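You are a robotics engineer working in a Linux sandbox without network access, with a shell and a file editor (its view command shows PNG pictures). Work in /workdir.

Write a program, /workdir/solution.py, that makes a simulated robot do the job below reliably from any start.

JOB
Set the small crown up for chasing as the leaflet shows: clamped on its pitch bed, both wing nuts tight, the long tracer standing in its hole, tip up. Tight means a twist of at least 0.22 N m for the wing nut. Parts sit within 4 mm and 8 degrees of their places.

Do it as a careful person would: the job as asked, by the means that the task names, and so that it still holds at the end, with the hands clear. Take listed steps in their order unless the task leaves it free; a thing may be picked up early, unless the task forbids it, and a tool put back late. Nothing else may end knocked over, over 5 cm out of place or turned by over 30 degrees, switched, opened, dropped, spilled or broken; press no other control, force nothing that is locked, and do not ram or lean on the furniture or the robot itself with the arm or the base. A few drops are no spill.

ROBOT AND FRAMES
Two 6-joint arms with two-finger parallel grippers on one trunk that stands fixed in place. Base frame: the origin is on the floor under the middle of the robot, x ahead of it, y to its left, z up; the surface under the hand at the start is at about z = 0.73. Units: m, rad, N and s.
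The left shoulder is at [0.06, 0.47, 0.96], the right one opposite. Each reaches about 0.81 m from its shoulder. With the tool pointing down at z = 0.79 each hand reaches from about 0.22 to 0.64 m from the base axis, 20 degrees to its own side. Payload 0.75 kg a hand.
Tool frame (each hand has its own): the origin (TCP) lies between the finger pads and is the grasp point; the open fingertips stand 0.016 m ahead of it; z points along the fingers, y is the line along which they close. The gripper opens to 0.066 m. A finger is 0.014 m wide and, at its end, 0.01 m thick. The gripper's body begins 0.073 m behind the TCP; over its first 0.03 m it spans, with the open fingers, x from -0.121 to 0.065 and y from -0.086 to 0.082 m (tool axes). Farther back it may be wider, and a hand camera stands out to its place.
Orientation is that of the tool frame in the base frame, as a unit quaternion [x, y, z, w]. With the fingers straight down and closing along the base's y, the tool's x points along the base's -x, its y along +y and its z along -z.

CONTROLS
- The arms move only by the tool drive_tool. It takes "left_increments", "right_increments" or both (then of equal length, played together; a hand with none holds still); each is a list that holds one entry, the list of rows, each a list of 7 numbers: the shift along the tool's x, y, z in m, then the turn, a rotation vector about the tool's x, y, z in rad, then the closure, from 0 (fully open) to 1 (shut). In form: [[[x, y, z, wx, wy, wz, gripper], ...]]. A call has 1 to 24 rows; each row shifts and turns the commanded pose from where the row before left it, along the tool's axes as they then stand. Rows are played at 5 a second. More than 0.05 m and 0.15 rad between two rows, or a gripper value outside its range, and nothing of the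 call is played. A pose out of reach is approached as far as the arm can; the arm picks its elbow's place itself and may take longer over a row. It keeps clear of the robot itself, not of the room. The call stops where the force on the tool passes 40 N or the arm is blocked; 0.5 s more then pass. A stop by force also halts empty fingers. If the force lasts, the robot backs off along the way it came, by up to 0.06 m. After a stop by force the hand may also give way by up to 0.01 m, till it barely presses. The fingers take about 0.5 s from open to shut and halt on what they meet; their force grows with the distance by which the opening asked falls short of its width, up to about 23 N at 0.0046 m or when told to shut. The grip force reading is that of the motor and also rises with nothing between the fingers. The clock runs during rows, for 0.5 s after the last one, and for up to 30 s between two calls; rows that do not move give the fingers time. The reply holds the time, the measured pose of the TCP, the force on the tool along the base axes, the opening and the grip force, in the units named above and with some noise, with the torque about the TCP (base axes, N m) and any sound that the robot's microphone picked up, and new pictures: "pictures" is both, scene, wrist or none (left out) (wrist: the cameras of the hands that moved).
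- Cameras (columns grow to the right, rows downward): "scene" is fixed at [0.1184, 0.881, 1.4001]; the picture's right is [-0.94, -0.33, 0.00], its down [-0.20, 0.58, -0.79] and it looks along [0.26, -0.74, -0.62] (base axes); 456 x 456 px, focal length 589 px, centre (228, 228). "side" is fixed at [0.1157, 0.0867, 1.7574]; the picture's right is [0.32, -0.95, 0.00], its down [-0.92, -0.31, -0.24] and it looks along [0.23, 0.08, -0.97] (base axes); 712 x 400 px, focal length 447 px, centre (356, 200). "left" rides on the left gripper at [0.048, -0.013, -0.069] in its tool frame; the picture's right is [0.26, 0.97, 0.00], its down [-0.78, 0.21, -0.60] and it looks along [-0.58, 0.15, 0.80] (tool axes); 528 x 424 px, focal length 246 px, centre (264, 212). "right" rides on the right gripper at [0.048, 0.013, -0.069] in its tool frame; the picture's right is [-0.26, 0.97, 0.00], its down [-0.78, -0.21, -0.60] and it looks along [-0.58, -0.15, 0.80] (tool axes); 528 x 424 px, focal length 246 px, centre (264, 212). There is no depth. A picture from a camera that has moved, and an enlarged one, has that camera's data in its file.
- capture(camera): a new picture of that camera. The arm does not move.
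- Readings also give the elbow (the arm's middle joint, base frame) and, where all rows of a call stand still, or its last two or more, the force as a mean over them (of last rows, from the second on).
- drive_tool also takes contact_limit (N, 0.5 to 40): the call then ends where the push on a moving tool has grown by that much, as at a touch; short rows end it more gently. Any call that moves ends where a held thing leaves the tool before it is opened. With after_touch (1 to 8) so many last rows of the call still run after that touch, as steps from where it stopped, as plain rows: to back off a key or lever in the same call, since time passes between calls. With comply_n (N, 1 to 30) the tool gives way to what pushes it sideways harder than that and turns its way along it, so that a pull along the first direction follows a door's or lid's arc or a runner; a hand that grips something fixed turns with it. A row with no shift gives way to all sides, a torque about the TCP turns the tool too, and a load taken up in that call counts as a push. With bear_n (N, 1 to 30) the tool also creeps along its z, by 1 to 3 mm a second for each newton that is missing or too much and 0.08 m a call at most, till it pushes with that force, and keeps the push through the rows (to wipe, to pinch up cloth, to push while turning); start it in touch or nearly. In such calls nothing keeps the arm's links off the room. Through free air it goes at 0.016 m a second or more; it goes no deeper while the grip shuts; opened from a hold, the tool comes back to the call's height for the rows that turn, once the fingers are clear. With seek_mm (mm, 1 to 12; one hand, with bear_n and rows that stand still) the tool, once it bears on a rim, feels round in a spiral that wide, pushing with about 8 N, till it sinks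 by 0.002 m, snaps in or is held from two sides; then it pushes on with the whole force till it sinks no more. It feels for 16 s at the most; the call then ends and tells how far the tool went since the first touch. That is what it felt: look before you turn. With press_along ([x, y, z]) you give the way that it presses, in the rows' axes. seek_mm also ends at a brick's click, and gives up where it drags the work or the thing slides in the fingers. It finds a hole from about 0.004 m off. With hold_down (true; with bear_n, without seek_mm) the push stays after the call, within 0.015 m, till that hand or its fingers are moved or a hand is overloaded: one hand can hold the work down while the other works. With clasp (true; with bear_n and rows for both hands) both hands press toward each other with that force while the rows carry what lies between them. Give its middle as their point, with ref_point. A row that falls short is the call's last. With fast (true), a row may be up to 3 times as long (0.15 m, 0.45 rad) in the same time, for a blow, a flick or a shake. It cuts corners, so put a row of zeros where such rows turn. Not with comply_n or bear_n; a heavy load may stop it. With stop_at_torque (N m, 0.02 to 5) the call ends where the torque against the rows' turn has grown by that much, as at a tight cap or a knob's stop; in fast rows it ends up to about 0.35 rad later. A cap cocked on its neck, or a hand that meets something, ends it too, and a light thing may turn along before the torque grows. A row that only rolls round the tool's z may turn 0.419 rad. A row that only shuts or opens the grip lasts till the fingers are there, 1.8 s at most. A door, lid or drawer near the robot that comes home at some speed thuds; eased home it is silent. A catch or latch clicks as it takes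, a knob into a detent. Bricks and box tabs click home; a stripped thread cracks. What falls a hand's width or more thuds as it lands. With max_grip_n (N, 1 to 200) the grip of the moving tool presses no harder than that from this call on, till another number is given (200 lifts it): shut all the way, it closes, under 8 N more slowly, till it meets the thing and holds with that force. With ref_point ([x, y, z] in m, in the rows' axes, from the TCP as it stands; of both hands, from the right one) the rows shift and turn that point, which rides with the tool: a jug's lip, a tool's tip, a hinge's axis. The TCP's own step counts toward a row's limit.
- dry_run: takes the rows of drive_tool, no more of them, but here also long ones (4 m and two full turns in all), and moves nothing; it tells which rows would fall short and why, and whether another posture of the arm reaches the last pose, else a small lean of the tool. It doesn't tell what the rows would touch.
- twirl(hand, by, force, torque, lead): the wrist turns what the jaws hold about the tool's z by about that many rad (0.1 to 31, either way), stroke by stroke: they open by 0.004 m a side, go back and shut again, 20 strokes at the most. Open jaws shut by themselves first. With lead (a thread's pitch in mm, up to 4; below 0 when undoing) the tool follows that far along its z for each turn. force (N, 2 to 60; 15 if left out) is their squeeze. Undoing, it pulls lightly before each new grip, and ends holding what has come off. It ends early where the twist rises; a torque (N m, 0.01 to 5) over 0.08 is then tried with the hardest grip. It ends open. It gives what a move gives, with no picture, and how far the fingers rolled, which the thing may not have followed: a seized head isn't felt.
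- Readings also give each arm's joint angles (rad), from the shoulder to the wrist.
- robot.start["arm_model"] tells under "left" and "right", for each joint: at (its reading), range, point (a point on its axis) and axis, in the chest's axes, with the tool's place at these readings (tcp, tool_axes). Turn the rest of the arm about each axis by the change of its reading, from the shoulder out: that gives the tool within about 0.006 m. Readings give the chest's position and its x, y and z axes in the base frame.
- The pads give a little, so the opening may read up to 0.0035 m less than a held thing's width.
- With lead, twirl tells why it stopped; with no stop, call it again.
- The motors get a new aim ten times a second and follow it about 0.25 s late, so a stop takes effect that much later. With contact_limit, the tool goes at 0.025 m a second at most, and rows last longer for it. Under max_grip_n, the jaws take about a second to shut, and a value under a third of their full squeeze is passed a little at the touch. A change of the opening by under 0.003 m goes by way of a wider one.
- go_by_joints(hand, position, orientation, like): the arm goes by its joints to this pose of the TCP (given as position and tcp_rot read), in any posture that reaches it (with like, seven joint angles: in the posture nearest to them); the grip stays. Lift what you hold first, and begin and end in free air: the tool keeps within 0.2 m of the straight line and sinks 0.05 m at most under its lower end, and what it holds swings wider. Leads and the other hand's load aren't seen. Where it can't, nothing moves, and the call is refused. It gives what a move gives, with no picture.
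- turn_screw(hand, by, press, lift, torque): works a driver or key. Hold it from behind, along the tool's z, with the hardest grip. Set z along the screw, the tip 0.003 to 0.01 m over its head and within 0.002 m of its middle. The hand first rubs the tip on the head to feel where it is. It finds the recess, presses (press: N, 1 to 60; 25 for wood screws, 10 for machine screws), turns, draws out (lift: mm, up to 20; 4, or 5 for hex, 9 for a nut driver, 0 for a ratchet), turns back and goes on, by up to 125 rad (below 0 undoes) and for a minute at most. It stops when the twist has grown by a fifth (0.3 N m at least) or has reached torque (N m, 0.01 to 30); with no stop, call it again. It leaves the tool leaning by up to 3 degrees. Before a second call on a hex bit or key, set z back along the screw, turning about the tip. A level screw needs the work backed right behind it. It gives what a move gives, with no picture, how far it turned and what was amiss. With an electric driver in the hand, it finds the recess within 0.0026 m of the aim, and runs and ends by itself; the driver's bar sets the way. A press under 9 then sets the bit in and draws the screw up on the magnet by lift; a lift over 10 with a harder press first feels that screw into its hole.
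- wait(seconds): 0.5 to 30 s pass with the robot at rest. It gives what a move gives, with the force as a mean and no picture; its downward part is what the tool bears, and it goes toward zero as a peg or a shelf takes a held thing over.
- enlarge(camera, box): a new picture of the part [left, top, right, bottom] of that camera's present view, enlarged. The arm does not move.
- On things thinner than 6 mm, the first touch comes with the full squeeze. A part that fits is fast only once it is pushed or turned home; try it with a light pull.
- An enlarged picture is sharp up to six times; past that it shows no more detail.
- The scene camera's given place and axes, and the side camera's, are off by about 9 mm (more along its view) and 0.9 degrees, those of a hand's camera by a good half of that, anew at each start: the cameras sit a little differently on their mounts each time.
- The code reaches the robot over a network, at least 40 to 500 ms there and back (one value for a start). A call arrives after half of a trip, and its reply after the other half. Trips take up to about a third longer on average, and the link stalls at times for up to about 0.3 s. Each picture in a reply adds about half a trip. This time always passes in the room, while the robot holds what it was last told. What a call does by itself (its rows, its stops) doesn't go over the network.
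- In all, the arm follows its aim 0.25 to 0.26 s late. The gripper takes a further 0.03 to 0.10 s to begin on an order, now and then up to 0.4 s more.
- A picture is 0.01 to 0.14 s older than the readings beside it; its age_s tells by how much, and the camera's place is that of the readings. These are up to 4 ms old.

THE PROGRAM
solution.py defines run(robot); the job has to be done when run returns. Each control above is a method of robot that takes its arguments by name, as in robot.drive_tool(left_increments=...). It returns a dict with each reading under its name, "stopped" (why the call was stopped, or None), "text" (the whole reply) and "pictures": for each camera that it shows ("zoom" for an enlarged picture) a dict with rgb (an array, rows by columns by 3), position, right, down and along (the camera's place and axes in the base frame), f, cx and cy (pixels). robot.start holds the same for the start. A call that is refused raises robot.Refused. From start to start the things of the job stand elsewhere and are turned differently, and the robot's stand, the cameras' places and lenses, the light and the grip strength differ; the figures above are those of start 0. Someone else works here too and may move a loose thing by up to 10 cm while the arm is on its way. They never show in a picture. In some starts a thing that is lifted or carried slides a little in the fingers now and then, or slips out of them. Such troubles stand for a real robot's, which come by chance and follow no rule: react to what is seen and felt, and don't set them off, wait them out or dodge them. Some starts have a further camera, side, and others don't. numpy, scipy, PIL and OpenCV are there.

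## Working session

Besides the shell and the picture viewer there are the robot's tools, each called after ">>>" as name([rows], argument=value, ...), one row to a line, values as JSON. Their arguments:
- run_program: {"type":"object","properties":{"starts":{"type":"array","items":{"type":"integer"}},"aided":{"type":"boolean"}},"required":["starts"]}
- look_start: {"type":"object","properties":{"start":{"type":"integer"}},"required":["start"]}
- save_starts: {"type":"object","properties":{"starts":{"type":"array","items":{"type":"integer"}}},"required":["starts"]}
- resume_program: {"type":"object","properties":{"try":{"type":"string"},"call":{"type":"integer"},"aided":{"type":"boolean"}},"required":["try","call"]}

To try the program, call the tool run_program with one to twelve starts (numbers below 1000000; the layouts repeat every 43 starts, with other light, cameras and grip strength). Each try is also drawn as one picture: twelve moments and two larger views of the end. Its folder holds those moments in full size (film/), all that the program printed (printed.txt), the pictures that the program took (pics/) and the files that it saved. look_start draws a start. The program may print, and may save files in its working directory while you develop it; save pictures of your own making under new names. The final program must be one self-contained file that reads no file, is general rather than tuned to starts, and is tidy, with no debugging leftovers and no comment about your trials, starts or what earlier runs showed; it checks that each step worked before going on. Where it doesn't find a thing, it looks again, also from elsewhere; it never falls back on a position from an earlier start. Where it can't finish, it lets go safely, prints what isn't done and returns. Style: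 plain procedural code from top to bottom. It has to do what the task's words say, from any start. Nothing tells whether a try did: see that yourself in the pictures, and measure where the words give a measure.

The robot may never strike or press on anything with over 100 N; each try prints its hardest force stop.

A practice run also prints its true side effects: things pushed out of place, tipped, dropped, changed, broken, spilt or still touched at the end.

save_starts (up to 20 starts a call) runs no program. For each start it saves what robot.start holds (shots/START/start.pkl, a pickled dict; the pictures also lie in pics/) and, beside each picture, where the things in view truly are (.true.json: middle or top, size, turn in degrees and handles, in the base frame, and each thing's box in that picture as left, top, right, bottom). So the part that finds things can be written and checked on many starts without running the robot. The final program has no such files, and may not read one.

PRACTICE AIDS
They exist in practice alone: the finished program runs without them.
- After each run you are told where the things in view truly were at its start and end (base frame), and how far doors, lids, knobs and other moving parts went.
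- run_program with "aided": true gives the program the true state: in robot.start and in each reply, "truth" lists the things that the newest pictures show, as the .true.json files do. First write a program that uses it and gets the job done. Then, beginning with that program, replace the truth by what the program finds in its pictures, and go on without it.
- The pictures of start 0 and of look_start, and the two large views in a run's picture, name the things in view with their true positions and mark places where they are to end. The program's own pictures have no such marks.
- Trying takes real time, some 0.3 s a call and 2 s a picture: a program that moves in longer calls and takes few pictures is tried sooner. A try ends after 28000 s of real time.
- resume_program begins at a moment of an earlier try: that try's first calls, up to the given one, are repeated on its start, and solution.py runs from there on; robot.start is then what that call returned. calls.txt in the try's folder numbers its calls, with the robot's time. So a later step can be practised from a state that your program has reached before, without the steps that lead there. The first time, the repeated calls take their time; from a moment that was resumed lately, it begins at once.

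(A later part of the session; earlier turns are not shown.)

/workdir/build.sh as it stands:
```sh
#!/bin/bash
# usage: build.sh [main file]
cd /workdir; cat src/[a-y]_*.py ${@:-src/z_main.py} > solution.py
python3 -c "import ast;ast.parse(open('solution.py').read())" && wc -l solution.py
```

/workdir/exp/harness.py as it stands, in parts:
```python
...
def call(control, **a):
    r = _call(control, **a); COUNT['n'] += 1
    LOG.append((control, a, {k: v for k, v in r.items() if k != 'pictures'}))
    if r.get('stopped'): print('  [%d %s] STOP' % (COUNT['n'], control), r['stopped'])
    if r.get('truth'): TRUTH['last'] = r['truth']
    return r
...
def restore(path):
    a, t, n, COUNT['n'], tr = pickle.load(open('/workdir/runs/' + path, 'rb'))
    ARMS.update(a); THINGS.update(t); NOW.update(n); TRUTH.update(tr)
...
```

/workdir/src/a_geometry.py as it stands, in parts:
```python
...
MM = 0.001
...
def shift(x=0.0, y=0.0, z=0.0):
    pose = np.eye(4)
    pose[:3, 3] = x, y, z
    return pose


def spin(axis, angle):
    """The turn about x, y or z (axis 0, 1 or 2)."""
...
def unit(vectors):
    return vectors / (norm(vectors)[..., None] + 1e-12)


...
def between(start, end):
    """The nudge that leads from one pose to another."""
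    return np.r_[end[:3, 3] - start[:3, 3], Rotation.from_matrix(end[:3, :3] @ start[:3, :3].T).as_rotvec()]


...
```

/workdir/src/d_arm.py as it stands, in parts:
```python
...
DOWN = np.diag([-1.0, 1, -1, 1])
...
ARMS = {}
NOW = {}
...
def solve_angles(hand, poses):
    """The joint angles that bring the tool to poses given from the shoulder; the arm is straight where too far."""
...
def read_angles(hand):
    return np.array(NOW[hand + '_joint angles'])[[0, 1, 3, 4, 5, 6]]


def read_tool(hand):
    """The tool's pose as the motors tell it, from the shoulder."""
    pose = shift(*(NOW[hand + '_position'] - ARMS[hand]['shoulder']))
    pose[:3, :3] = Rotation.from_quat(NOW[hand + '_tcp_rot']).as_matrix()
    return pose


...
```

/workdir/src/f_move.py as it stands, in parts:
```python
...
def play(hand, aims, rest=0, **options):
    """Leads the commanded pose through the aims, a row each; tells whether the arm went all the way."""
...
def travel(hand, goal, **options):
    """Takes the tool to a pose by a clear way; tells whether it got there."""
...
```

>>> resume_program(try="012_start42", call=122, aided=true)

```text
start 42: the program ran to its end; ended at 456 s after 92 calls; force stops 0; side effects: none; picture: runs/022_start42/film.png
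truly, at the start (base frame, m): pitch bed middle [0.489, 0.282, 0.76], turned -31.0 degrees; small pitch-filled crown middle [0.377, 0.197, 0.78], turned 0.0 degrees; clamp bar middle [0.437, -0.238, 0.761], turned -90.0 degrees; long tracer middle [0.55, -0.333, 0.764], turned -90.0 degrees; wing nut middle [0.504, -0.415, 0.756], turned -112.0 degrees; wing nut middle [0.613, -0.181, 0.756], turned 146.0 degrees; chasing clamp middle [0.417, -0.048, 0.807], turned -90.0 degrees; grey work board middle [0.452, -0.048, 0.747], turned -90.0 degrees
truly, at the end (base frame, m): pitch bed middle [0.418, -0.024, 0.784], turned -90.0 degrees; small pitch-filled crown middle [0.418, -0.029, 0.815], turned 0.0 degrees; clamp bar middle [0.417, -0.002, 0.852], turned -90.0 degrees; long tracer middle [0.55, -0.333, 0.764], turned -90.0 degrees; wing nut middle [0.504, -0.415, 0.756], turned -112.0 degrees; wing nut middle [0.613, -0.181, 0.756], turned 146.0 degrees; chasing clamp middle [0.417, -0.048, 0.807], turned -90.0 degrees; grey work board middle [0.452, -0.048, 0.747], turned -90.0 degrees; blue name plate middle [0.417, 0.455, 0.766], turned -90.0 degrees; red name plate middle [0.465, 0.455, 0.766], turned -90.0 degrees; plate block middle [0.465, 0.455, 0.74], turned -90.0 degrees; yellow name plate middle [0.513, 0.455, 0.766], turned -90.0 degrees; blue checked cloth middle [0.504, 0.631, 0.747]; leaflet middle [0.77, -0.046, 0.863], turned -93.0 degrees; divider middle [0.665, 0.428, 0.768], turned -90.0 degrees
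-29.7  10.2   5.8  -9.1  -4.1] d3 [ 0. -2.  0.  0.  0.  0.] d6 [ 0. -2.  0.  0.  0.  0.] [-0.1 -4.4  3.  -1.4 -2.4 -0.2] F [4.7, 7.4, -1.3]
s 1 lead [ 1.  -2.9  1.3  9.5  1.4  1. ] d3 [2. 0. 0. 0. 2. 0.] d6 [2. 0. 0. 0. 2. 0.] [ 1.3  4.4 -5.7 -0.4  5.7  1.2] F [-1.1, -1.3, 1.3]
s -1 lead [ -5.6 -28.4   6.2   5.7  -0.9  -5.5] d3 [ 0. -2.  1.  0.  0.  0.] d6 [-2. -4.  1.  0.  0.  0.] [-0.5 -4.   3.  -0.7 -0.9 -0.5] F [6.5, 10.9, 0.5]
s 1.3 lead [ 0.9 -0.8  7.  12.1  0.1  0.9] d3 [0. 0. 2. 0. 0. 0.] d6 [2. 2. 4. 0. 0. 1.] [ 0.1  3.4 -0.8  2.1  3.  -2.7] F [1.3, 1.9, 1.8]
s -1.3 lead [ -5.8 -34.1  13.    9.8 -13.3  -5.5] d3 [ 0. -2.  0. -2. -2.  0.] d6 [ 0. -4.  0. -2. -2.  0.] [-0.1 -7.7  6.4 -2.9 -6.2 -0. ] F [5.0, 8.2, 0.2]
s 0 lead [ -2.  -23.6  23.5   8.7 -14.2  -1.8] d3 [0. 0. 2. 0. 0. 0.] d6 [0. 0. 2. 0. 0. 0.] [-0.1 -2.6  4.7  0.  -2.1 -0. ] F [4.3, 6.5, -0.3]
q [0.44 0.38 1.87 0.01 0.92 0.14] trim [-0.76 -1.71  7.95  3.89 -4.69 -0.75] mid [-0.76 -7.83  9.95  3.89 -8.19 -0.75] half [4.   9.93 7.   2.5  2.5  4.  ]
s 0 lead [-0.8 -6.8  7.8 -3.4 -5.3 -0.1] d3 [ 0. -2.  2.  0.  0.  0.] d6 [ 0. -2.  4.  0.  0. -1.] [-0.2 -1.6  3.7  0.  -2.  -0.2] F [4.4, 1.5, -2.6]
s 0.4 lead [ 1.5 -4.2  7.7 -3.2 -2.   4.4] d3 [2. 0. 1. 0. 0. 0.] d6 [2. 0. 1. 0. 1. 0.] [ 0.3 -1.4  3.3  0.  -1.9  0.2] F [2.5, 1.1, -1.7]
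s -0.4 lead [ -3.5 -10.    5.    0.8  -0.1  -4. ] d3 [ 0. -2.  2.  2.  0.  0.] d6 [-2. -2.  4.  2.  0.  0.] [-0.4 -2.4  2.4 -0.   0.  -2.3] F [6.0, 3.0, -1.9]
s 0.7 lead [ 0.3 -0.3  1.2  4.6  4.8  1.3] d3 [1. 0. 1. 0. 0. 2.] d6 [1. 0. 3. 0. 0. 2.] [ 0.7 -0.8  3.1  0.8 -0.5  2.1] F [3.6, 2.4, -1.2]
s -0.7 lead [ -4.  -14.5   5.1  -2.1  -7.2  -1.2] d3 [0. 0. 0. 0. 0. 0.] d6 [ 0. -2.  0.  0.  0.  0.] [-1.8 -2.7  1.6  1.7 -1.3 -4.9] F [3.8, 2.4, -3.1]
s 1 lead [ 0.1  2.6  6.1 -0.1 -4.3  0.5] d3 [ 0.  0.  2.  2. -1.  0.] d6 [ 0.  0.  2.  2. -1.  0.] [ 0.9 -1.3  4.4  0.1 -3.1  0.7] F [1.5, 0.3, 1.1]
s -1 lead [ -3.5 -11.9   5.   -2.7  -1.1  -2.8] d3 [0. 0. 0. 0. 0. 0.] d6 [ 0. -2.  0.  0.  0.  0.] [-0.  -2.5  2.  -0.7 -1.5  0.4] F [4.4, 3.1, -3.4]
s 1.3 lead [4.4 7.2 5.6 0.1 3.8 1.2] d3 [0. 0. 2. 0. 0. 0.] d6 [0. 0. 2. 2. 0. 0.] [0.3 1.9 0.4 1.6 1.5 1.2] F [0.3, -0.8, 1.7]
s -1.3 lead [ -5.8 -19.6   2.5   0.3  -8.   -3.3] d3 [ 0. -2. -2.  0.  0.  0.] d6 [ 0. -4. -2.  0.  0.  0.] [-1.  -3.5 -1.1  0.2 -1.6 -3.1] F [1.2, 1.0, -3.9]
s 0 lead [-0.6 -6.9  8.5 -3.6  2.1  2.6] d3 [0. 0. 2. 0. 0. 0.] d6 [0. 0. 2. 0. 1. 0.] [-0.1 -1.   2.1  0.8  0.8 -0.6] F [1.5, 0.9, -1.1]
```

```bash
cd /workdir; cat runs/022_start42/printed.txt
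```

```text
q [ 1.01  0.79  0.76 -0.01  1.64 -0.29] trim [-1.34 -8.37 15.74  8.   -9.96 -1.16] mid [ -1.34 -20.38  17.74   8.   -13.46  -1.16] half [ 4.   14.58  7.    2.5   2.5   4.  ]
s 0 lead [ -1.3 -18.1  12.7   7.5  -6.2  -1.2] d3 [ 0. -2.  0.  0.  2.  0.] d6 [ 0. -2.  0.  0.  2.  0.] [ 0.2 -0.3 -0.8  0.   1.1  0.1] F [1.4, 3.1, -1.1]
s 0.4 lead [ -0.3 -16.   17.3   9.   -7.7  -0.1] d3 [2. 0. 0. 0. 0. 0.] d6 [2. 0. 0. 0. 0. 0.] [ 0.3 -0.6  0.8  0.  -0.2  0.3] F [0.4, -0.4, -0.1]
s -0.4 lead [ -2.9 -27.   16.5   7.  -15.2  -2.7] d3 [ 0.  0. -2.  0.  0.  0.] d6 [ 0. -2. -2.  0.  0.  0.] [ 0.5 -2.1 -2.2 -1.4  0.6  0.4] F [1.4, 0.8, -1.8]
s 0.7 lead [  1.1 -10.1  22.8   9.7 -12.   -0.4] d3 [0. 0. 0. 0. 0. 0.] d6 [0. 2. 2. 0. 0. 0.] [ 0.4  0.8  1.9  0.7 -0.8 -1.2] F [-1.5, -2.0, 0.7]
s -0.7 lead [ -4.1 -31.4  14.2   5.8 -11.3  -3.9] d3 [ 0. -2. -2.  0.  0.  0.] d6 [ 0. -4. -2.  0.  0.  0.] [ 0.3 -3.1 -0.7 -1.4  0.1  1.8] F [3.2, 5.7, -1.5]
s 1 lead [  2.4 -10.5  21.7  10.  -15.9   2.6] d3 [ 1.  2. -2.  0.  2.  0.] d6 [ 1.  2. -4.  0.  2.  0.] [ 0.9  1.6 -1.9  0.   0.4  0.9] F [-4.9, -8.8, -0.5]
s -1 lead [ -4.4 -34.7  11.4   5.1 -12.4  -2.7] d3 [ 0. -1. -3.  0.  0.  0.] d6 [ 0. -3. -7.  0.  0.  0.] [ 0.5 -2.7 -5.5 -0.9  0.   2.1] F [-0.2, -0.1, -4.0]
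s 1.3 lead [  1.4  -5.9  23.6  12.1 -11.4   1.6] d3 [0. 2. 2. 0. 0. 0.] d6 [2. 2. 2. 0. 0. 0.] [0.4 2.5 0.2 1.4 1.1 0.5] F [-1.9, -4.1, 1.8]
s -1.3 lead [ -6.5 -35.3  13.1  10.9 -14.7  -4.4] d3 [-2. -5.  0.  0. -4.  0.] d6 [-2. -5.  0.  0. -5.  0.] [ 0.1 -6.4  2.1 -1.7 -5.7  2.8] F [5.6, 9.7, -1.4]
s 0 lead [ -0.1 -20.3  18.3   5.  -10.8  -0.1] d3 [0. 0. 0. 0. 0. 0.] d6 [0. 0. 2. 0. 0. 0.] [ 0.7 -1.3  2.1 -1.9 -0.1  0.6] F [2.9, 4.2, 1.0]
q [ 1.01  0.79  0.75 -0.01  1.62 -0.28] trim [-1.34 -8.37 15.74  8.   -9.96 -1.16] mid [ -1.34 -20.41  17.74   8.   -13.46  -1.16] half [ 4.  14.6  7.   2.5  2.5  4. ]
s 0 lead [ -1.  -21.4  19.8   7.3 -16.4  -0.9] d3 [ 0.  0. -1.  0.  0.  0.] d6 [ 0.  0. -3.  0.  0.  0.] [ 0.2  2.4 -8.1 -0.7  3.9  0.1] F [-2.5, -4.3, -1.4]
s 0.4 lead [  0.3 -15.4  22.1   9.  -13.2   0.5] d3 [0. 0. 0. 0. 0. 0.] d6 [0. 0. 0. 0. 0. 0.] [ 0.3 -0.8  2.7  0.  -2.   0.3] F [0.7, -0.7, 0.1]
s -0.4 lead [ -3.  -25.4  13.7   7.  -14.1  -2.8] d3 [ 0.  0. -2.  0.  1.  0.] d6 [ 0. -2. -2.  0.  1.  0.] [-0.8 -3.   0.1  0.4 -1.6 -0.8] F [1.1, 3.0, -0.8]
s 0.7 lead [  1.7 -11.1  20.3   8.3 -12.2   1.8] d3 [0. 0. 0. 0. 0. 0.] d6 [0. 0. 0. 0. 0. 0.] [ 1.1  0.9  0.4 -1.1  1.3  1. ] F [0.2, 0.0, 0.4]
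s -0.7 lead [ -4.2 -29.7  10.2   5.8  -9.1  -4.1] d3 [ 0. -2.  0.  0.  0.  0.] d6 [ 0. -2.  0.  0.  0.  0.] [-0.1 -4.4  3.  -1.4 -2.4 -0.2] F [4.7, 7.4, -1.3]
s 1 lead [ 1.  -2.9  1.3  9.5  1.4  1. ] d3 [2. 0. 0. 0. 2. 0.] d6 [2. 0. 0. 0. 2. 0.] [ 1.3  4.4 -5.7 -0.4  5.7  1.2] F [-1.1, -1.3, 1.3]
s -1 lead [ -5.6 -28.4   6.2   5.7  -0.9  -5.5] d3 [ 0. -2.  1.  0.  0.  0.] d6 [-2. -4.  1.  0.  0.  0.] [-0.5 -4.   3.  -0.7 -0.9 -0.5] F [6.5, 10.9, 0.5]
s 1.3 lead [ 0.9 -0.8  7.  12.1  0.1  0.9] d3 [0. 0. 2. 0. 0. 0.] d6 [2. 2. 4. 0. 0. 1.] [ 0.1  3.4 -0.8  2.1  3.  -2.7] F [1.3, 1.9, 1.8]
s -1.3 lead [ -5.8 -34.1  13.    9.8 -13.3  -5.5] d3 [ 0. -2.  0. -2. -2.  0.] d6 [ 0. -4.  0. -2. -2.  0.] [-0.1 -7.7  6.4 -2.9 -6.2 -0. ] F [5.0, 8.2, 0.2]
s 0 lead [ -2.  -23.6  23.5   8.7 -14.2  -1.8] d3 [0. 0. 2. 0. 0. 0.] d6 [0. 0. 2. 0. 0. 0.] [-0.1 -2.6  4.7  0.  -2.1 -0. ] F [4.3, 6.5, -0.3]
q [0.44 0.38 1.87 0.01 0.92 0.14] trim [-0.76 -1.71  7.95  3.89 -4.69 -0.75] mid [-0.76 -7.83  9.95  3.89 -8.19 -0.75] half [4.   9.93 7.   2.5  2.5  4.  ]
s 0 lead [-0.8 -6.8  7.8 -3.4 -5.3 -0.1] d3 [ 0. -2.  2.  0.  0.  0.] d6 [ 0. -2.  4.  0.  0. -1.] [-0.2 -1.6  3.7  0.  -2.  -0.2] F [4.4, 1.5, -2.6]
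s 0.4 lead [ 1.5 -4.2  7.7 -3.2 -2.   4.4] d3 [2. 0. 1. 0. 0. 0.] d6 [2. 0. 1. 0. 1. 0.] [ 0.3 -1.4  3.3  0.  -1.9  0.2] F [2.5, 1.1, -1.7]
s -0.4 lead [ -3.5 -10.    5.    0.8  -0.1  -4. ] d3 [ 0. -2.  2.  2.  0.  0.] d6 [-2. -2.  4.  2.  0.  0.] [-0.4 -2.4  2.4 -0.   0.  -2.3] F [6.0, 3.0, -1.9]
s 0.7 lead [ 0.3 -0.3  1.2  4.6  4.8  1.3] d3 [1. 0. 1. 0. 0. 2.] d6 [1. 0. 3. 0. 0. 2.] [ 0.7 -0.8  3.1  0.8 -0.5  2.1] F [3.6, 2.4, -1.2]
s -0.7 lead [ -4.  -14.5   5.1  -2.1  -7.2  -1.2] d3 [0. 0. 0. 0. 0. 0.] d6 [ 0. -2.  0.  0.  0.  0.] [-1.8 -2.7  1.6  1.7 -1.3 -4.9] F [3.8, 2.4, -3.1]
s 1 lead [ 0.1  2.6  6.1 -0.1 -4.3  0.5] d3 [ 0.  0.  2.  2. -1.  0.] d6 [ 0.  0.  2.  2. -1.  0.] [ 0.9 -1.3  4.4  0.1 -3.1  0.7] F [1.5, 0.3, 1.1]
s -1 lead [ -3.5 -11.9   5.   -2.7  -1.1  -2.8] d3 [0. 0. 0. 0. 0. 0.] d6 [ 0. -2.  0.  0.  0.  0.] [-0.  -2.5  2.  -0.7 -1.5  0.4] F [4.4, 3.1, -3.4]
s 1.3 lead [4.4 7.2 5.6 0.1 3.8 1.2] d3 [0. 0. 2. 0. 0. 0.] d6 [0. 0. 2. 2. 0. 0.] [0.3 1.9 0.4 1.6 1.5 1.2] F [0.3, -0.8, 1.7]
s -1.3 lead [ -5.8 -19.6   2.5   0.3  -8.   -3.3] d3 [ 0. -2. -2.  0.  0.  0.] d6 [ 0. -4. -2.  0.  0.  0.] [-1.  -3.5 -1.1  0.2 -1.6 -3.1] F [1.2, 1.0, -3.9]
s 0 lead [-0.6 -6.9  8.5 -3.6  2.1  2.6] d3 [0. 0. 2. 0. 0. 0.] d6 [0. 0. 2. 0. 1. 0.] [-0.1 -1.   2.1  0.8  0.8 -0.6] F [1.5, 0.9, -1.1]
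```

```bash
cd /workdir; cat > exp/e12.py <<'EOF'
def main(robot):
    restore('012_start42/ck_bar.pkl'); h = 'right'
    travel(h, shift(-.068, .046, .19) @ spin(2, 1.3) @ DOWN)
    A = ARMS[h]['aim'].copy(); rad = unit(np.r_[A[:2, 3], 0]); tan = np.cross([0, 0, 1], rad); B = np.array([rad, tan, [0, 0, 1]])
    def sh(tag, aim):
        e = between(A, read_tool(h))
        print(tag, 'cmd', (B @ (aim[:3, 3] - A[:3, 3]) * 1e3).round(1), 'pos', (B @ e[:3] * 1e3).round(1), 'rot', (B @ e[3:] * 1e3).round(), 'F', (B @ NOW[h + '_force']).round(1), 'q', (read_angles(h) * 1e3).astype(int))
    for s in list(np.arange(0, 4.1, .4)) + list(np.arange(3.6, -4.1, -.4)):
        aim = shift(*rad * s * MM) @ A; play(h, [aim]); sh('rows', aim)
    for s in list(np.arange(-3.6, 4.1, .4)) + list(np.arange(3.6, -2, -.4)):
        aim = shift(*rad * s * MM) @ A
        call('go_by_joints', hand=h, position=(aim[:3, 3] + ARMS[h]['shoulder']).tolist(), orientation=Rotation.from_matrix(aim[:3, :3]).as_quat().tolist(), like=NOW[h + '_joint angles']); sh('joints t%.1f' % NOW['clock'], aim)
    print(NOW['text'])
EOF
./build.sh exp/harness.py exp/aid.py exp/e12.py
```

```text
1167 solution.py
```

>>> resume_program(try="012_start42", call=122, aided=true)

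```text
start 42: the program ran to its end; ended at 258 s after 66 calls; force stops 0; side effects: none; picture: runs/023_start42/film.png
truly, at the start (base frame, m): pitch bed middle [0.489, 0.282, 0.76], turned -31.0 degrees; small pitch-filled crown middle [0.377, 0.197, 0.78], turned 0.0 degrees; clamp bar middle [0.437, -0.238, 0.761], turned -90.0 degrees; long tracer middle [0.55, -0.333, 0.764], turned -90.0 degrees; wing nut middle [0.504, -0.415, 0.756], turned -112.0 degrees; wing nut middle [0.613, -0.181, 0.756], turned 146.0 degrees; chasing clamp middle [0.417, -0.048, 0.807], turned -90.0 degrees; grey work board middle [0.452, -0.048, 0.747], turned -90.0 degrees
truly, at the end (base frame, m): pitch bed middle [0.418, -0.024, 0.784], turned -90.0 degrees; small pitch-filled crown middle [0.418, -0.029, 0.815], turned 0.0 degrees; clamp bar middle [0.417, -0.002, 0.852], turned -90.0 degrees; long tracer middle [0.55, -0.333, 0.764], turned -90.0 degrees; wing nut middle [0.504, -0.415, 0.756], turned -112.0 degrees; wing nut middle [0.613, -0.181, 0.756], turned 146.0 degrees; chasing clamp middle [0.417, -0.048, 0.807], turned -90.0 degrees; grey work board middle [0.452, -0.048, 0.747], turned -90.0 degrees; blue name plate middle [0.417, 0.455, 0.766], turned -90.0 degrees; red name plate middle [0.465, 0.455, 0.766], turned -90.0 degrees; plate block middle [0.465, 0.455, 0.74], turned -90.0 degrees; yellow name plate middle [0.513, 0.455, 0.766], turned -90.0 degrees; blue checked cloth middle [0.504, 0.631, 0.747]; leaflet middle [0.77, -0.046, 0.863], turned -93.0 degrees; divider middle [0.665, 0.428, 0.768], turned -90.0 degrees
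 [3.6 0.  0. ] pos [  0.5  -0.3 -11.1] rot [-5. 28.  1.] F [-17.6   0.9  -2.9] q [1010  791  754    2 1648 -290]
joints t247.1 cmd [3.2 0.  0. ] pos [  0.4  -0.4 -11.1] rot [-5. 28.  1.] F [-4.1  0.6  0.1] q [1010  791  754    2 1646 -290]
joints t248.0 cmd [2.8 0.  0. ] pos [  0.6  -0.4 -11.1] rot [-5. 28.  1.] F [-4.6 -0.9 -0.1] q [1010  791  754    2 1646 -290]
joints t248.9 cmd [2.4 0.  0. ] pos [  0.6  -0.4 -11.2] rot [-5. 28.  1.] F [-3.6 -0.3  0.6] q [1010  791  754    2 1646 -290]
joints t249.8 cmd [ 2. -0.  0.] pos [  1.1  -0.4 -11.6] rot [-4. 23.  1.] F [9.2 0.4 3.4] q [1010  789  756    2 1641 -290]
joints t250.6 cmd [1.6 0.  0. ] pos [  1.1  -0.4 -11.7] rot [-5. 26.  1.] F [9.  0.5 2.9] q [1010  789  757    3 1641 -290]
joints t251.5 cmd [ 1.2 -0.   0. ] pos [  0.6  -0.3 -12.7] rot [-5. 28.  1.] F [11.4  0.   3.4] q [1010  789  761    3 1641 -290]
joints t252.4 cmd [ 0.8 -0.   0. ] pos [  0.1  -0.6 -13.8] rot [-4. 30.  1.] F [12.5 -0.2  3.2] q [1010  789  766    3 1637 -290]
joints t253.2 cmd [ 0.4 -0.   0. ] pos [ -0.4  -0.3 -15.2] rot [-5. 32.  1.] F [13.5 -0.2  1.3] q [1010  789  771    3 1634 -290]
joints t254.1 cmd [0. 0. 0.] pos [ -0.5  -0.4 -15.2] rot [-5. 32.  1.] F [13.9  0.3  3.7] q [1010  789  771    3 1634 -290]
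joints t254.9 cmd [-0.4  0.   0. ] pos [ -1.   -0.3 -16.7] rot [-4. 36.  1.] F [16.   1.2  2.6] q [1010  789  777    3 1632 -290]
joints t255.8 cmd [-0.8  0.   0. ] pos [ -1.8  -0.6 -18.7] rot [-5. 38.  1.] F [18.2 -0.4  2.3] q [1010  787  784    3 1628 -290]
joints t256.7 cmd [-1.2  0.   0. ] pos [ -1.9  -0.5 -18.7] rot [-5. 38.  1.] F [16.9  0.1  2. ] q [1010  787  785    3 1628 -290]
joints t257.5 cmd [-1.6 -0.   0. ] pos [ -2.9  -0.4 -20.9] rot [-5. 43.  1.] F [19.5 -0.8  1.5] q [1010  787  794    3 1625 -290]
clock: 257.5
left_position: [0.3223, 0.4324, 1.05]
left_tcp_rot: [-0.004, 0.999, -0.014, 0.044]
left_force: [0.6, -0.5, -0.2]
left_torque: [0.03, 0.02, 0.02]
left_finger_gap: 0.0639
left_gripper_force: 0.0
left_joint angles: [0.131, -0.37, 0.0, 1.981, 0.016, 1.44, 0.136]
left_elbow: [0.0074, 0.4725, 1.264]
right_position: [0.3473, -0.0106, 0.9275]
right_tcp_rot: [-0.605, 0.796, -0.01, -0.03]
right_force: [11.0, 16.1, 1.5]
right_torque: [-0.09, 0.0, -0.01]
right_finger_gap: 0.0299
right_gripper_force: 0.1
right_joint angles: [1.011, 0.787, 0.0, 0.794, 0.003, 1.625, -0.29]
right_elbow: [0.1929, -0.2537, 1.1271]
chest position: [-0.0001, -0.0001, 0.9602]
chest axes: [[1.0, 0.0, 0.0], [0.0, 1.0, 0.0], [0.0, 0.0, 1.0]]
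```

```bash
cd /workdir; cat runs/023_start42/printed.txt | head -70
```

```text
rows cmd [0. 0. 0.] pos [  1.5  -2.8 -11.2] rot [-13.  18.   1.] F [20.3 -0.6  2. ] q [1010  784  766   -5 1630 -290]
rows cmd [ 0.4 -0.   0. ] pos [  1.4  -2.6 -11.3] rot [-13.  18.   1.] F [19.8 -1.5  1.2] q [1010  784  766   -5 1630 -290]
rows cmd [ 0.8 -0.   0. ] pos [  1.4  -2.6 -11.2] rot [-13.  18.   1.] F [ 4.2 -0.3 -1.9] q [1010  784  766   -5 1632 -290]
rows cmd [ 1.2 -0.   0. ] pos [  1.3  -2.5 -11. ] rot [-13.  18.   1.] F [ 2.3 -1.5 -1.9] q [1010  784  764   -5 1632 -290]
rows cmd [1.6 0.  0. ] pos [  1.2  -2.5 -10.5] rot [-13.  18.   1.] F [-0.  -1.1 -2.1] q [1010  784  764   -5 1634 -290]
rows cmd [ 2. -0.  0.] pos [ 1.1 -2.3 -9.5] rot [-12.  20.  -1.] F [-8.2 -0.1 -4.5] q [1010  784  761   -5 1639 -290]
rows cmd [2.4 0.  0. ] pos [ 1.7 -2.3 -7.1] rot [-13.  16.  -1.] F [-10.8   0.7  -4.5] q [1010  784  752   -5 1644 -290]
rows cmd [2.8 0.  0. ] pos [ 1.8 -2.2 -6.9] rot [-13.  16.  -1.] F [-10.6  -1.4  -3.9] q [1010  784  750   -5 1644 -290]
rows cmd [3.2 0.  0. ] pos [ 2.7 -2.1 -4.3] rot [-13.  12.   1.] F [-14.4  -1.1  -4.4] q [1010  784  742   -5 1648 -290]
rows cmd [3.6 0.  0. ] pos [ 3.  -2.  -3.8] rot [-13.  12.   1.] F [-14.5   0.4  -4.3] q [1010  785  740   -5 1649 -290]
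rows cmd [ 4. -0.  0.] pos [ 3.1 -2.  -3.6] rot [-13.  12.   1.] F [-12.8   0.4  -3. ] q [1010  785  738   -5 1649 -290]
rows cmd [3.6 0.  0. ] pos [ 3.2 -1.9 -3.5] rot [-12.   9.   1.] F [-11.5  -0.   -2.8] q [1010  785  738   -5 1649 -290]
rows cmd [3.2 0.  0. ] pos [ 3.2 -2.  -3.5] rot [-12.   9.   1.] F [-1.8 -0.3  0.7] q [1010  784  738   -5 1649 -290]
rows cmd [2.8 0.  0. ] pos [ 3.3 -2.  -3.4] rot [-12.   9.   1.] F [-0.5 -0.5  0.6] q [1010  784  738   -5 1649 -290]
rows cmd [2.4 0.  0. ] pos [ 3.7 -2.2 -3.6] rot [-13.   5.   1.] F [12.6  0.1  3.7] q [1010  784  740   -5 1644 -290]
rows cmd [ 2. -0.  0.] pos [ 3.2 -2.  -4.9] rot [-13.   7.  -2.] F [13.8 -0.2  1.9] q [1010  784  745   -5 1641 -290]
rows cmd [1.6 0.  0. ] pos [ 2.8 -1.8 -6.8] rot [-14.  10.   1.] F [15.2  0.4  3.3] q [1010  784  752   -5 1637 -290]
rows cmd [ 1.2 -0.   0. ] pos [ 2.7 -1.8 -6.9] rot [-14.  10.   1.] F [14.5  0.3  3. ] q [1010  784  752   -5 1637 -290]
rows cmd [ 0.8 -0.   0. ] pos [ 2.7 -1.8 -6.9] rot [-14.  10.   1.] F [12.8 -0.1  2.4] q [1010  782  752   -5 1637 -290]
rows cmd [ 0.4 -0.   0. ] pos [ 2.1 -1.7 -8.3] rot [-15.  12.   1.] F [17.5 -0.6  2.1] q [1010  782  759   -5 1634 -290]
rows cmd [0. 0. 0.] pos [ 2.  -1.9 -9.2] rot [-12.  15.   1.] F [18.1 -0.5  2.8] q [1010  782  763   -5 1632 -290]
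rows cmd [-0.4  0.   0. ] pos [  1.5  -1.9 -10.6] rot [-13.  16.   1.] F [19.9 -0.4  2.4] q [1010  780  770   -5 1628 -290]
rows cmd [-0.8  0.   0. ] pos [  0.7  -1.9 -11.3] rot [-15.  19.   1.] F [20.5 -0.6  1.2] q [1010  780  775   -5 1627 -290]
rows cmd [-1.2  0.   0. ] pos [  0.   -1.8 -11. ] rot [-15.  19.   1.] F [20.7 -0.1  1.6] q [1010  775  780   -5 1625 -290]
rows cmd [-1.6 -0.   0. ] pos [ -1.   -1.9 -11.6] rot [-15.  19.   1.] F [20.1 -0.4  1.9] q [1010  771  791   -5 1620 -290]
rows cmd [-2.  0.  0.] pos [ -1.   -2.  -11.5] rot [-15.  19.   1.] F [19.   0.   2.2] q [1010  771  791   -5 1620 -290]
rows cmd [-2.4 -0.   0. ] pos [ -1.1  -1.9 -11.4] rot [-15.  19.   1.] F [18.1 -0.3  2.1] q [1010  770  792   -5 1620 -290]
rows cmd [-2.8 -0.   0. ] pos [ -1.2  -1.9 -11.4] rot [-15.  19.   1.] F [17.8  0.   1.6] q [1010  770  792   -5 1620 -290]
rows cmd [-3.2 -0.   0. ] pos [ -1.9  -1.7 -11.6] rot [-15.  19.   1.] F [19.1 -0.3  1.9] q [1010  764  801   -5 1614 -290]
rows cmd [-3.6 -0.   0. ] pos [ -1.9  -1.7 -11.5] rot [-15.  19.   1.] F [19.8 -0.1  2. ] q [1010  764  803   -5 1614 -290]
rows cmd [-4.  0.  0.] pos [ -2.   -1.8 -11.5] rot [-15.  19.   1.] F [19.  -0.5  1.6] q [1010  764  803   -5 1614 -290]
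joints t228.8 cmd [-3.6 -0.   0. ] pos [ -4.9  -0.4 -15.5] rot [-5. 32.  1.] F [ 6.7 -0.9  0.1] q [1010  763  819    2 1613 -290]
joints t229.7 cmd [-3.2 -0.   0. ] pos [ -5.   -0.3 -15.5] rot [-5. 32.  1.] F [ 6.2 -0.  -0.5] q [1010  763  819    2 1613 -290]
joints t230.6 cmd [-2.8 -0.   0. ] pos [ -5.1  -0.4 -15.5] rot [-5. 32.  1.] F [ 6.1 -0.1  0.2] q [1010  763  819    2 1613 -290]
joints t231.4 cmd [-2.4 -0.   0. ] pos [ -5.2  -0.3 -15.4] rot [-5. 32.  1.] F [-2.7 -0.  -1.1] q [1010  763  819    2 1614 -290]
joints t232.3 cmd [-2.  0.  0.] pos [ -5.2  -0.3 -15.3] rot [-5. 32.  1.] F [-2.3  0.5 -1.4] q [1010  763  819    2 1614 -290]
joints t233.2 cmd [-1.6 -0.   0. ] pos [ -5.4  -0.2 -14.7] rot [-6. 35.  1.] F [-13.3   0.7  -3.4] q [1010  763  815    2 1620 -290]
joints t234.0 cmd [-1.2  0.   0. ] pos [ -5.3  -0.3 -14.6] rot [-6. 35.  1.] F [-13.4   0.3  -3.7] q [1010  763  815    2 1620 -290]
joints t234.9 cmd [-0.8  0.   0. ] pos [ -4.4  -0.3 -12.6] rot [-5. 32.  1.] F [-16.3  -0.2  -3. ] q [1010  764  808    2 1621 -290]
joints t235.8 cmd [-0.4  0.   0. ] pos [ -4.3  -0.3 -12.5] rot [-4. 30.  1.] F [-15.8  -1.1  -4.1] q [1010  764  806    2 1621 -290]
joints t236.7 cmd [0. 0. 0.] pos [ -3.4  -0.4 -10.9] rot [-5. 28.  1.] F [-17.5   0.5  -3. ] q [1010  766  796    2 1627 -290]
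joints t237.5 cmd [ 0.4 -0.   0. ] pos [ -3.4  -0.4 -10.7] rot [-5. 28.  1.] F [-17.8   0.3  -2.5] q [1010  766  796    2 1628 -290]
joints t238.4 cmd [ 0.8 -0.   0. ] pos [ -3.4  -0.4 -10.7] rot [-5. 28.  1.] F [-16.5   0.7  -4. ] q [1010  766  796    2 1628 -290]
joints t239.2 cmd [ 1.2 -0.   0. ] pos [ -2.1  -0.3 -10.3] rot [-5. 28.  1.] F [-18.5   0.7  -3.1] q [1010  773  782    2 1635 -290]
joints t240.1 cmd [1.6 0.  0. ] pos [ -2.   -0.3 -10.2] rot [-5. 28.  1.] F [-17.5   0.3  -3.8] q [1010  775  780    2 1635 -290]
joints t241.0 cmd [ 2. -0.  0.] pos [ -1.9  -0.3 -10.5] rot [-5. 28.  1.] F [-17.2  -0.1  -3.7] q [1010  775  780    2 1635 -290]
joints t241.9 cmd [2.4 0.  0. ] pos [ -0.9  -0.3 -10.3] rot [-5. 28.  1.] F [-18.9   0.8  -4. ] q [1010  782  766    2 1642 -290]
joints t242.8 cmd [2.8 0.  0. ] pos [ -0.8  -0.3 -10.2] rot [-5. 28.  1.] F [-18.1   1.   -2.8] q [1010  782  766    2 1642 -290]
joints t243.6 cmd [3.2 0.  0. ] pos [ -0.7  -0.3 -10.5] rot [-5. 28.  1.] F [-17.    0.2  -3. ] q [1010  784  764    2 1642 -290]
joints t244.5 cmd [3.6 0.  0. ] pos [ -0.5  -0.4 -10.4] rot [-5. 28.  1.] F [-16.6  -0.1  -3.2] q [1010  784  764    2 1642 -290]
joints t245.4 cmd [ 4. -0.  0.] pos [  0.4  -0.4 -11.1] rot [-5. 28.  1.] F [-19.    0.9  -3.6] q [1010  791  754    2 1646 -290]
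joints t246.2 cmd [3.6 0.  0. ] pos [  0.5  -0.3 -11.1] rot [-5. 28.  1.] F [-17.6   0.9  -2.9] q [1010  791  754    2 1648 -290]
joints t247.1 cmd [3.2 0.  0. ] pos [  0.4  -0.4 -11.1] rot [-5. 28.  1.] F [-4.1  0.6  0.1] q [1010  791  754    2 1646 -290]
joints t248.0 cmd [2.8 0.  0. ] pos [  0.6  -0.4 -11.1] rot [-5. 28.  1.] F [-4.6 -0.9 -0.1] q [1010  791  754    2 1646 -290]
joints t248.9 cmd [2.4 0.  0. ] pos [  0.6  -0.4 -11.2] rot [-5. 28.  1.] F [-3.6 -0.3  0.6] q [1010  791  754    2 1646 -290]
joints t249.8 cmd [ 2. -0.  0.] pos [  1.1  -0.4 -11.6] rot [-4. 23.  1.] F [9.2 0.4 3.4] q [1010  789  756    2 1641 -290]
joints t250.6 cmd [1.6 0.  0. ] pos [  1.1  -0.4 -11.7] rot [-5. 26.  1.] F [9.  0.5 2.9] q [1010  789  757    3 1641 -290]
joints t251.5 cmd [ 1.2 -0.   0. ] pos [  0.6  -0.3 -12.7] rot [-5. 28.  1.] F [11.4  0.   3.4] q [1010  789  761    3 1641 -290]
joints t252.4 cmd [ 0.8 -0.   0. ] pos [  0.1  -0.6 -13.8] rot [-4. 30.  1.] F [12.5 -0.2  3.2] q [1010  789  766    3 1637 -290]
joints t253.2 cmd [ 0.4 -0.   0. ] pos [ -0.4  -0.3 -15.2] rot [-5. 32.  1.] F [13.5 -0.2  1.3] q [1010  789  771    3 1634 -290]
joints t254.1 cmd [0. 0. 0.] pos [ -0.5  -0.4 -15.2] rot [-5. 32.  1.] F [13.9  0.3  3.7] q [1010  789  771    3 1634 -290]
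joints t254.9 cmd [-0.4  0.   0. ] pos [ -1.   -0.3 -16.7] rot [-4. 36.  1.] F [16.   1.2  2.6] q [1010  789  777    3 1632 -290]
joints t255.8 cmd [-0.8  0.   0. ] pos [ -1.8  -0.6 -18.7] rot [-5. 38.  1.] F [18.2 -0.4  2.3] q [1010  787  784    3 1628 -290]
joints t256.7 cmd [-1.2  0.   0. ] pos [ -1.9  -0.5 -18.7] rot [-5. 38.  1.] F [16.9  0.1  2. ] q [1010  787  785    3 1628 -290]
joints t257.5 cmd [-1.6 -0.   0. ] pos [ -2.9  -0.4 -20.9] rot [-5. 43.  1.] F [19.5 -0.8  1.5] q [1010  787  794    3 1625 -290]
clock: 257.5
left_position: [0.3223, 0.4324, 1.05]
left_tcp_rot: [-0.004, 0.999, -0.014, 0.044]
left_force: [0.6, -0.5, -0.2]
left_torque: [0.03, 0.02, 0.02]
```

```bash
cd /workdir; cat > exp/e12.py <<'EOF'
def main(robot):
    restore('012_start42/ck_bar.pkl'); h = 'right'
    travel(h, shift(-.068, .046, .19) @ spin(2, 1.3) @ DOWN)
    A = ARMS[h]['aim'].copy(); rad = unit(np.r_[A[:2, 3], 0]); tan = np.cross([0, 0, 1], rad); B = np.array([rad, tan, [0, 0, 1]])
    def sh(tag, aim):
        e = between(A, read_tool(h))
        print(tag, 'cmd', (B @ (aim[:3, 3] - A[:3, 3]) * 1e3).round(1), 'pos', (B @ e[:3] * 1e3).round(1), 'rot', (B @ e[3:] * 1e3).round(), 'F', (B @ NOW[h + '_force']).round(1), 'q', (read_angles(h) * 1e3).astype(int), 'lead', ((solve_angles(h, aim) - read_angles(h)) * 1e3).round())
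    def jump(aim):
        q = solve_angles(h, aim)
        call('go_by_joints', hand=h, position=(aim[:3, 3] + ARMS[h]['shoulder']).tolist(), orientation=Rotation.from_matrix(aim[:3, :3]).as_quat().tolist(), like=np.insert(q, 2, 0).tolist()); ARMS[h]['aim'] = aim
    for s in list(np.arange(0, 6.1, .4)) + list(np.arange(5.6, 0, -.4)):
        aim = shift(*rad * s * MM) @ A; jump(aim); sh('joints', aim)
    for w in (.03, .1):
      for s in list(np.arange(0, 6.1, .4)) + list(np.arange(5.6, 0, -.4)):
        aim = shift(*rad * s * MM) @ A; play(h, [aim @ spin(2, w), aim]); sh('wiggle %.2f' % w, aim)
EOF
./build.sh exp/harness.py exp/aid.py exp/e12.py
```

```text
1169 solution.py
```

>>> resume_program(try="012_start42", call=122, aided=true)

```text
start 42: the program ran to its end; ended at 292 s after 91 calls; force stops 0; side effects: none; picture: runs/024_start42/film.png
truly, at the start (base frame, m): pitch bed middle [0.489, 0.282, 0.76], turned -31.0 degrees; small pitch-filled crown middle [0.377, 0.197, 0.78], turned 0.0 degrees; clamp bar middle [0.437, -0.238, 0.761], turned -90.0 degrees; long tracer middle [0.55, -0.333, 0.764], turned -90.0 degrees; wing nut middle [0.504, -0.415, 0.756], turned -112.0 degrees; wing nut middle [0.613, -0.181, 0.756], turned 146.0 degrees; chasing clamp middle [0.417, -0.048, 0.807], turned -90.0 degrees; grey work board middle [0.452, -0.048, 0.747], turned -90.0 degrees
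truly, at the end (base frame, m): pitch bed middle [0.418, -0.024, 0.784], turned -90.0 degrees; small pitch-filled crown middle [0.418, -0.029, 0.815], turned 0.0 degrees; clamp bar middle [0.417, -0.002, 0.852], turned -90.0 degrees; long tracer middle [0.55, -0.333, 0.764], turned -90.0 degrees; wing nut middle [0.504, -0.415, 0.756], turned -112.0 degrees; wing nut middle [0.613, -0.181, 0.756], turned 146.0 degrees; chasing clamp middle [0.417, -0.048, 0.807], turned -90.0 degrees; grey work board middle [0.452, -0.048, 0.747], turned -90.0 degrees; blue name plate middle [0.417, 0.455, 0.766], turned -90.0 degrees; red name plate middle [0.465, 0.455, 0.766], turned -90.0 degrees; plate block middle [0.465, 0.455, 0.74], turned -90.0 degrees; yellow name plate middle [0.513, 0.455, 0.766], turned -90.0 degrees; blue checked cloth middle [0.504, 0.631, 0.747]; leaflet middle [0.77, -0.046, 0.863], turned -93.0 degrees; divider middle [0.665, 0.428, 0.768], turned -90.0 degrees
 1660 -283] lead [ -1. -16. -10.   3.  -4.  -6.]
wiggle 0.10 cmd [6. 0. 0.] pos [  3.2   0.5 -11.7] rot [ 0. 30. -1.] F [-19.5   0.7  -4.4] q [1010  810  719    9 1663 -288] lead [ -1. -19.  -6.  -1.  -5.  -1.]
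wiggle 0.10 cmd [ 5.6 -0.   0. ] pos [  2.9  -0.1 -11.6] rot [-1. 33. -4.] F [-14.4   0.4  -3.2] q [1010  810  719    7 1665 -284] lead [ -1. -21.  -1.   1.  -9.  -5.]
wiggle 0.10 cmd [ 5.2 -0.   0. ] pos [  3.5  -0.3 -13.3] rot [-2. 29. -7.] F [-1.9  0.6 -1.4] q [1010  810  726    5 1656 -284] lead [ -1. -24.  -4.   3.  -3.  -5.]
wiggle 0.10 cmd [ 4.8 -0.   0. ] pos [  3.1   0.5 -13.2] rot [ 0. 30. -2.] F [-1.4  0.7 -0.6] q [1010  810  726    9 1658 -286] lead [ -1. -26.   1.  -1.  -7.  -3.]
wiggle 0.10 cmd [4.4 0.  0. ] pos [  3.3   0.1 -17.5] rot [-0. 28. -7.] F [14.4 -0.4  2.2] q [1010  808  742    7 1641 -283] lead [ -1. -27. -10.   1.   8.  -6.]
wiggle 0.10 cmd [ 4. -0.  0.] pos [  1.6  -0.2 -17.8] rot [-1. 37. -7.] F [-2.6 -0.2 -2.3] q [1010  808  744    7 1649 -283] lead [ -1. -30.  -7.   1.  -2.  -6.]
wiggle 0.10 cmd [3.6 0.  0. ] pos [  1.4  -0.4 -17.6] rot [-4. 40. -8.] F [-2.   0.5 -2.4] q [1010  808  742    5 1651 -281] lead [ -1. -32.  -1.   3.  -6.  -8.]
wiggle 0.10 cmd [3.2 0.  0. ] pos [  1.9   0.6 -18.5] rot [ 3. 36. -4.] F [15.5  0.   1.3] q [1010  806  747    9 1642 -284] lead [ -1. -33.  -1.  -1.   1.  -5.]
wiggle 0.10 cmd [2.8 0.  0. ] pos [  1.1   0.3 -19.7] rot [ 0. 41. -7.] F [ 3.2  0.7 -2.1] q [1010  808  750    9 1644 -283] lead [ -1. -37.   1.  -1.  -3.  -6.]
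wiggle 0.10 cmd [2.4 0.  0. ] pos [  0.8   0.2 -20.2] rot [-2. 41. -7.] F [ 3.7  0.1 -0.6] q [1010  806  754    7 1644 -283] lead [ -1. -38.   1.   1.  -6.  -6.]
wiggle 0.10 cmd [ 2. -0.  0.] pos [  0.7  -0.2 -21.5] rot [-1. 37. -8.] F [21.2 -0.3  1.2] q [1010  801  768    7 1632 -281] lead [ -1. -35.  -8.   1.   4.  -8.]
wiggle 0.10 cmd [1.6 0.  0. ] pos [ -0.5  -0.2 -21.1] rot [-4. 42. -4.] F [12.2 -1.1 -0.1] q [1010  801  766    5 1637 -286] lead [ -1. -38.  -2.   3.  -3.  -3.]
wiggle 0.10 cmd [ 1.2 -0.   0. ] pos [ -0.2  -0.4 -21.4] rot [-2. 40. -9.] F [21.2  0.3  1.2] q [1010  798  775    3 1628 -279] lead [ -1. -37.  -6.   5.   4. -10.]
wiggle 0.10 cmd [ 0.8 -0.   0. ] pos [ -1.4   0.1 -21.3] rot [-0. 45. -7.] F [11.6  0.4  0.3] q [1010  798  773    9 1635 -283] lead [ -1. -39.   0.  -1.  -5.  -6.]
wiggle 0.10 cmd [ 0.4 -0.   0. ] pos [ -1.4  -0.2 -21. ] rot [-1. 37. -7.] F [20.5 -0.   1.3] q [1010  792  784    7 1625 -283] lead [ -1. -36.  -7.   1.   3.  -6.]
```

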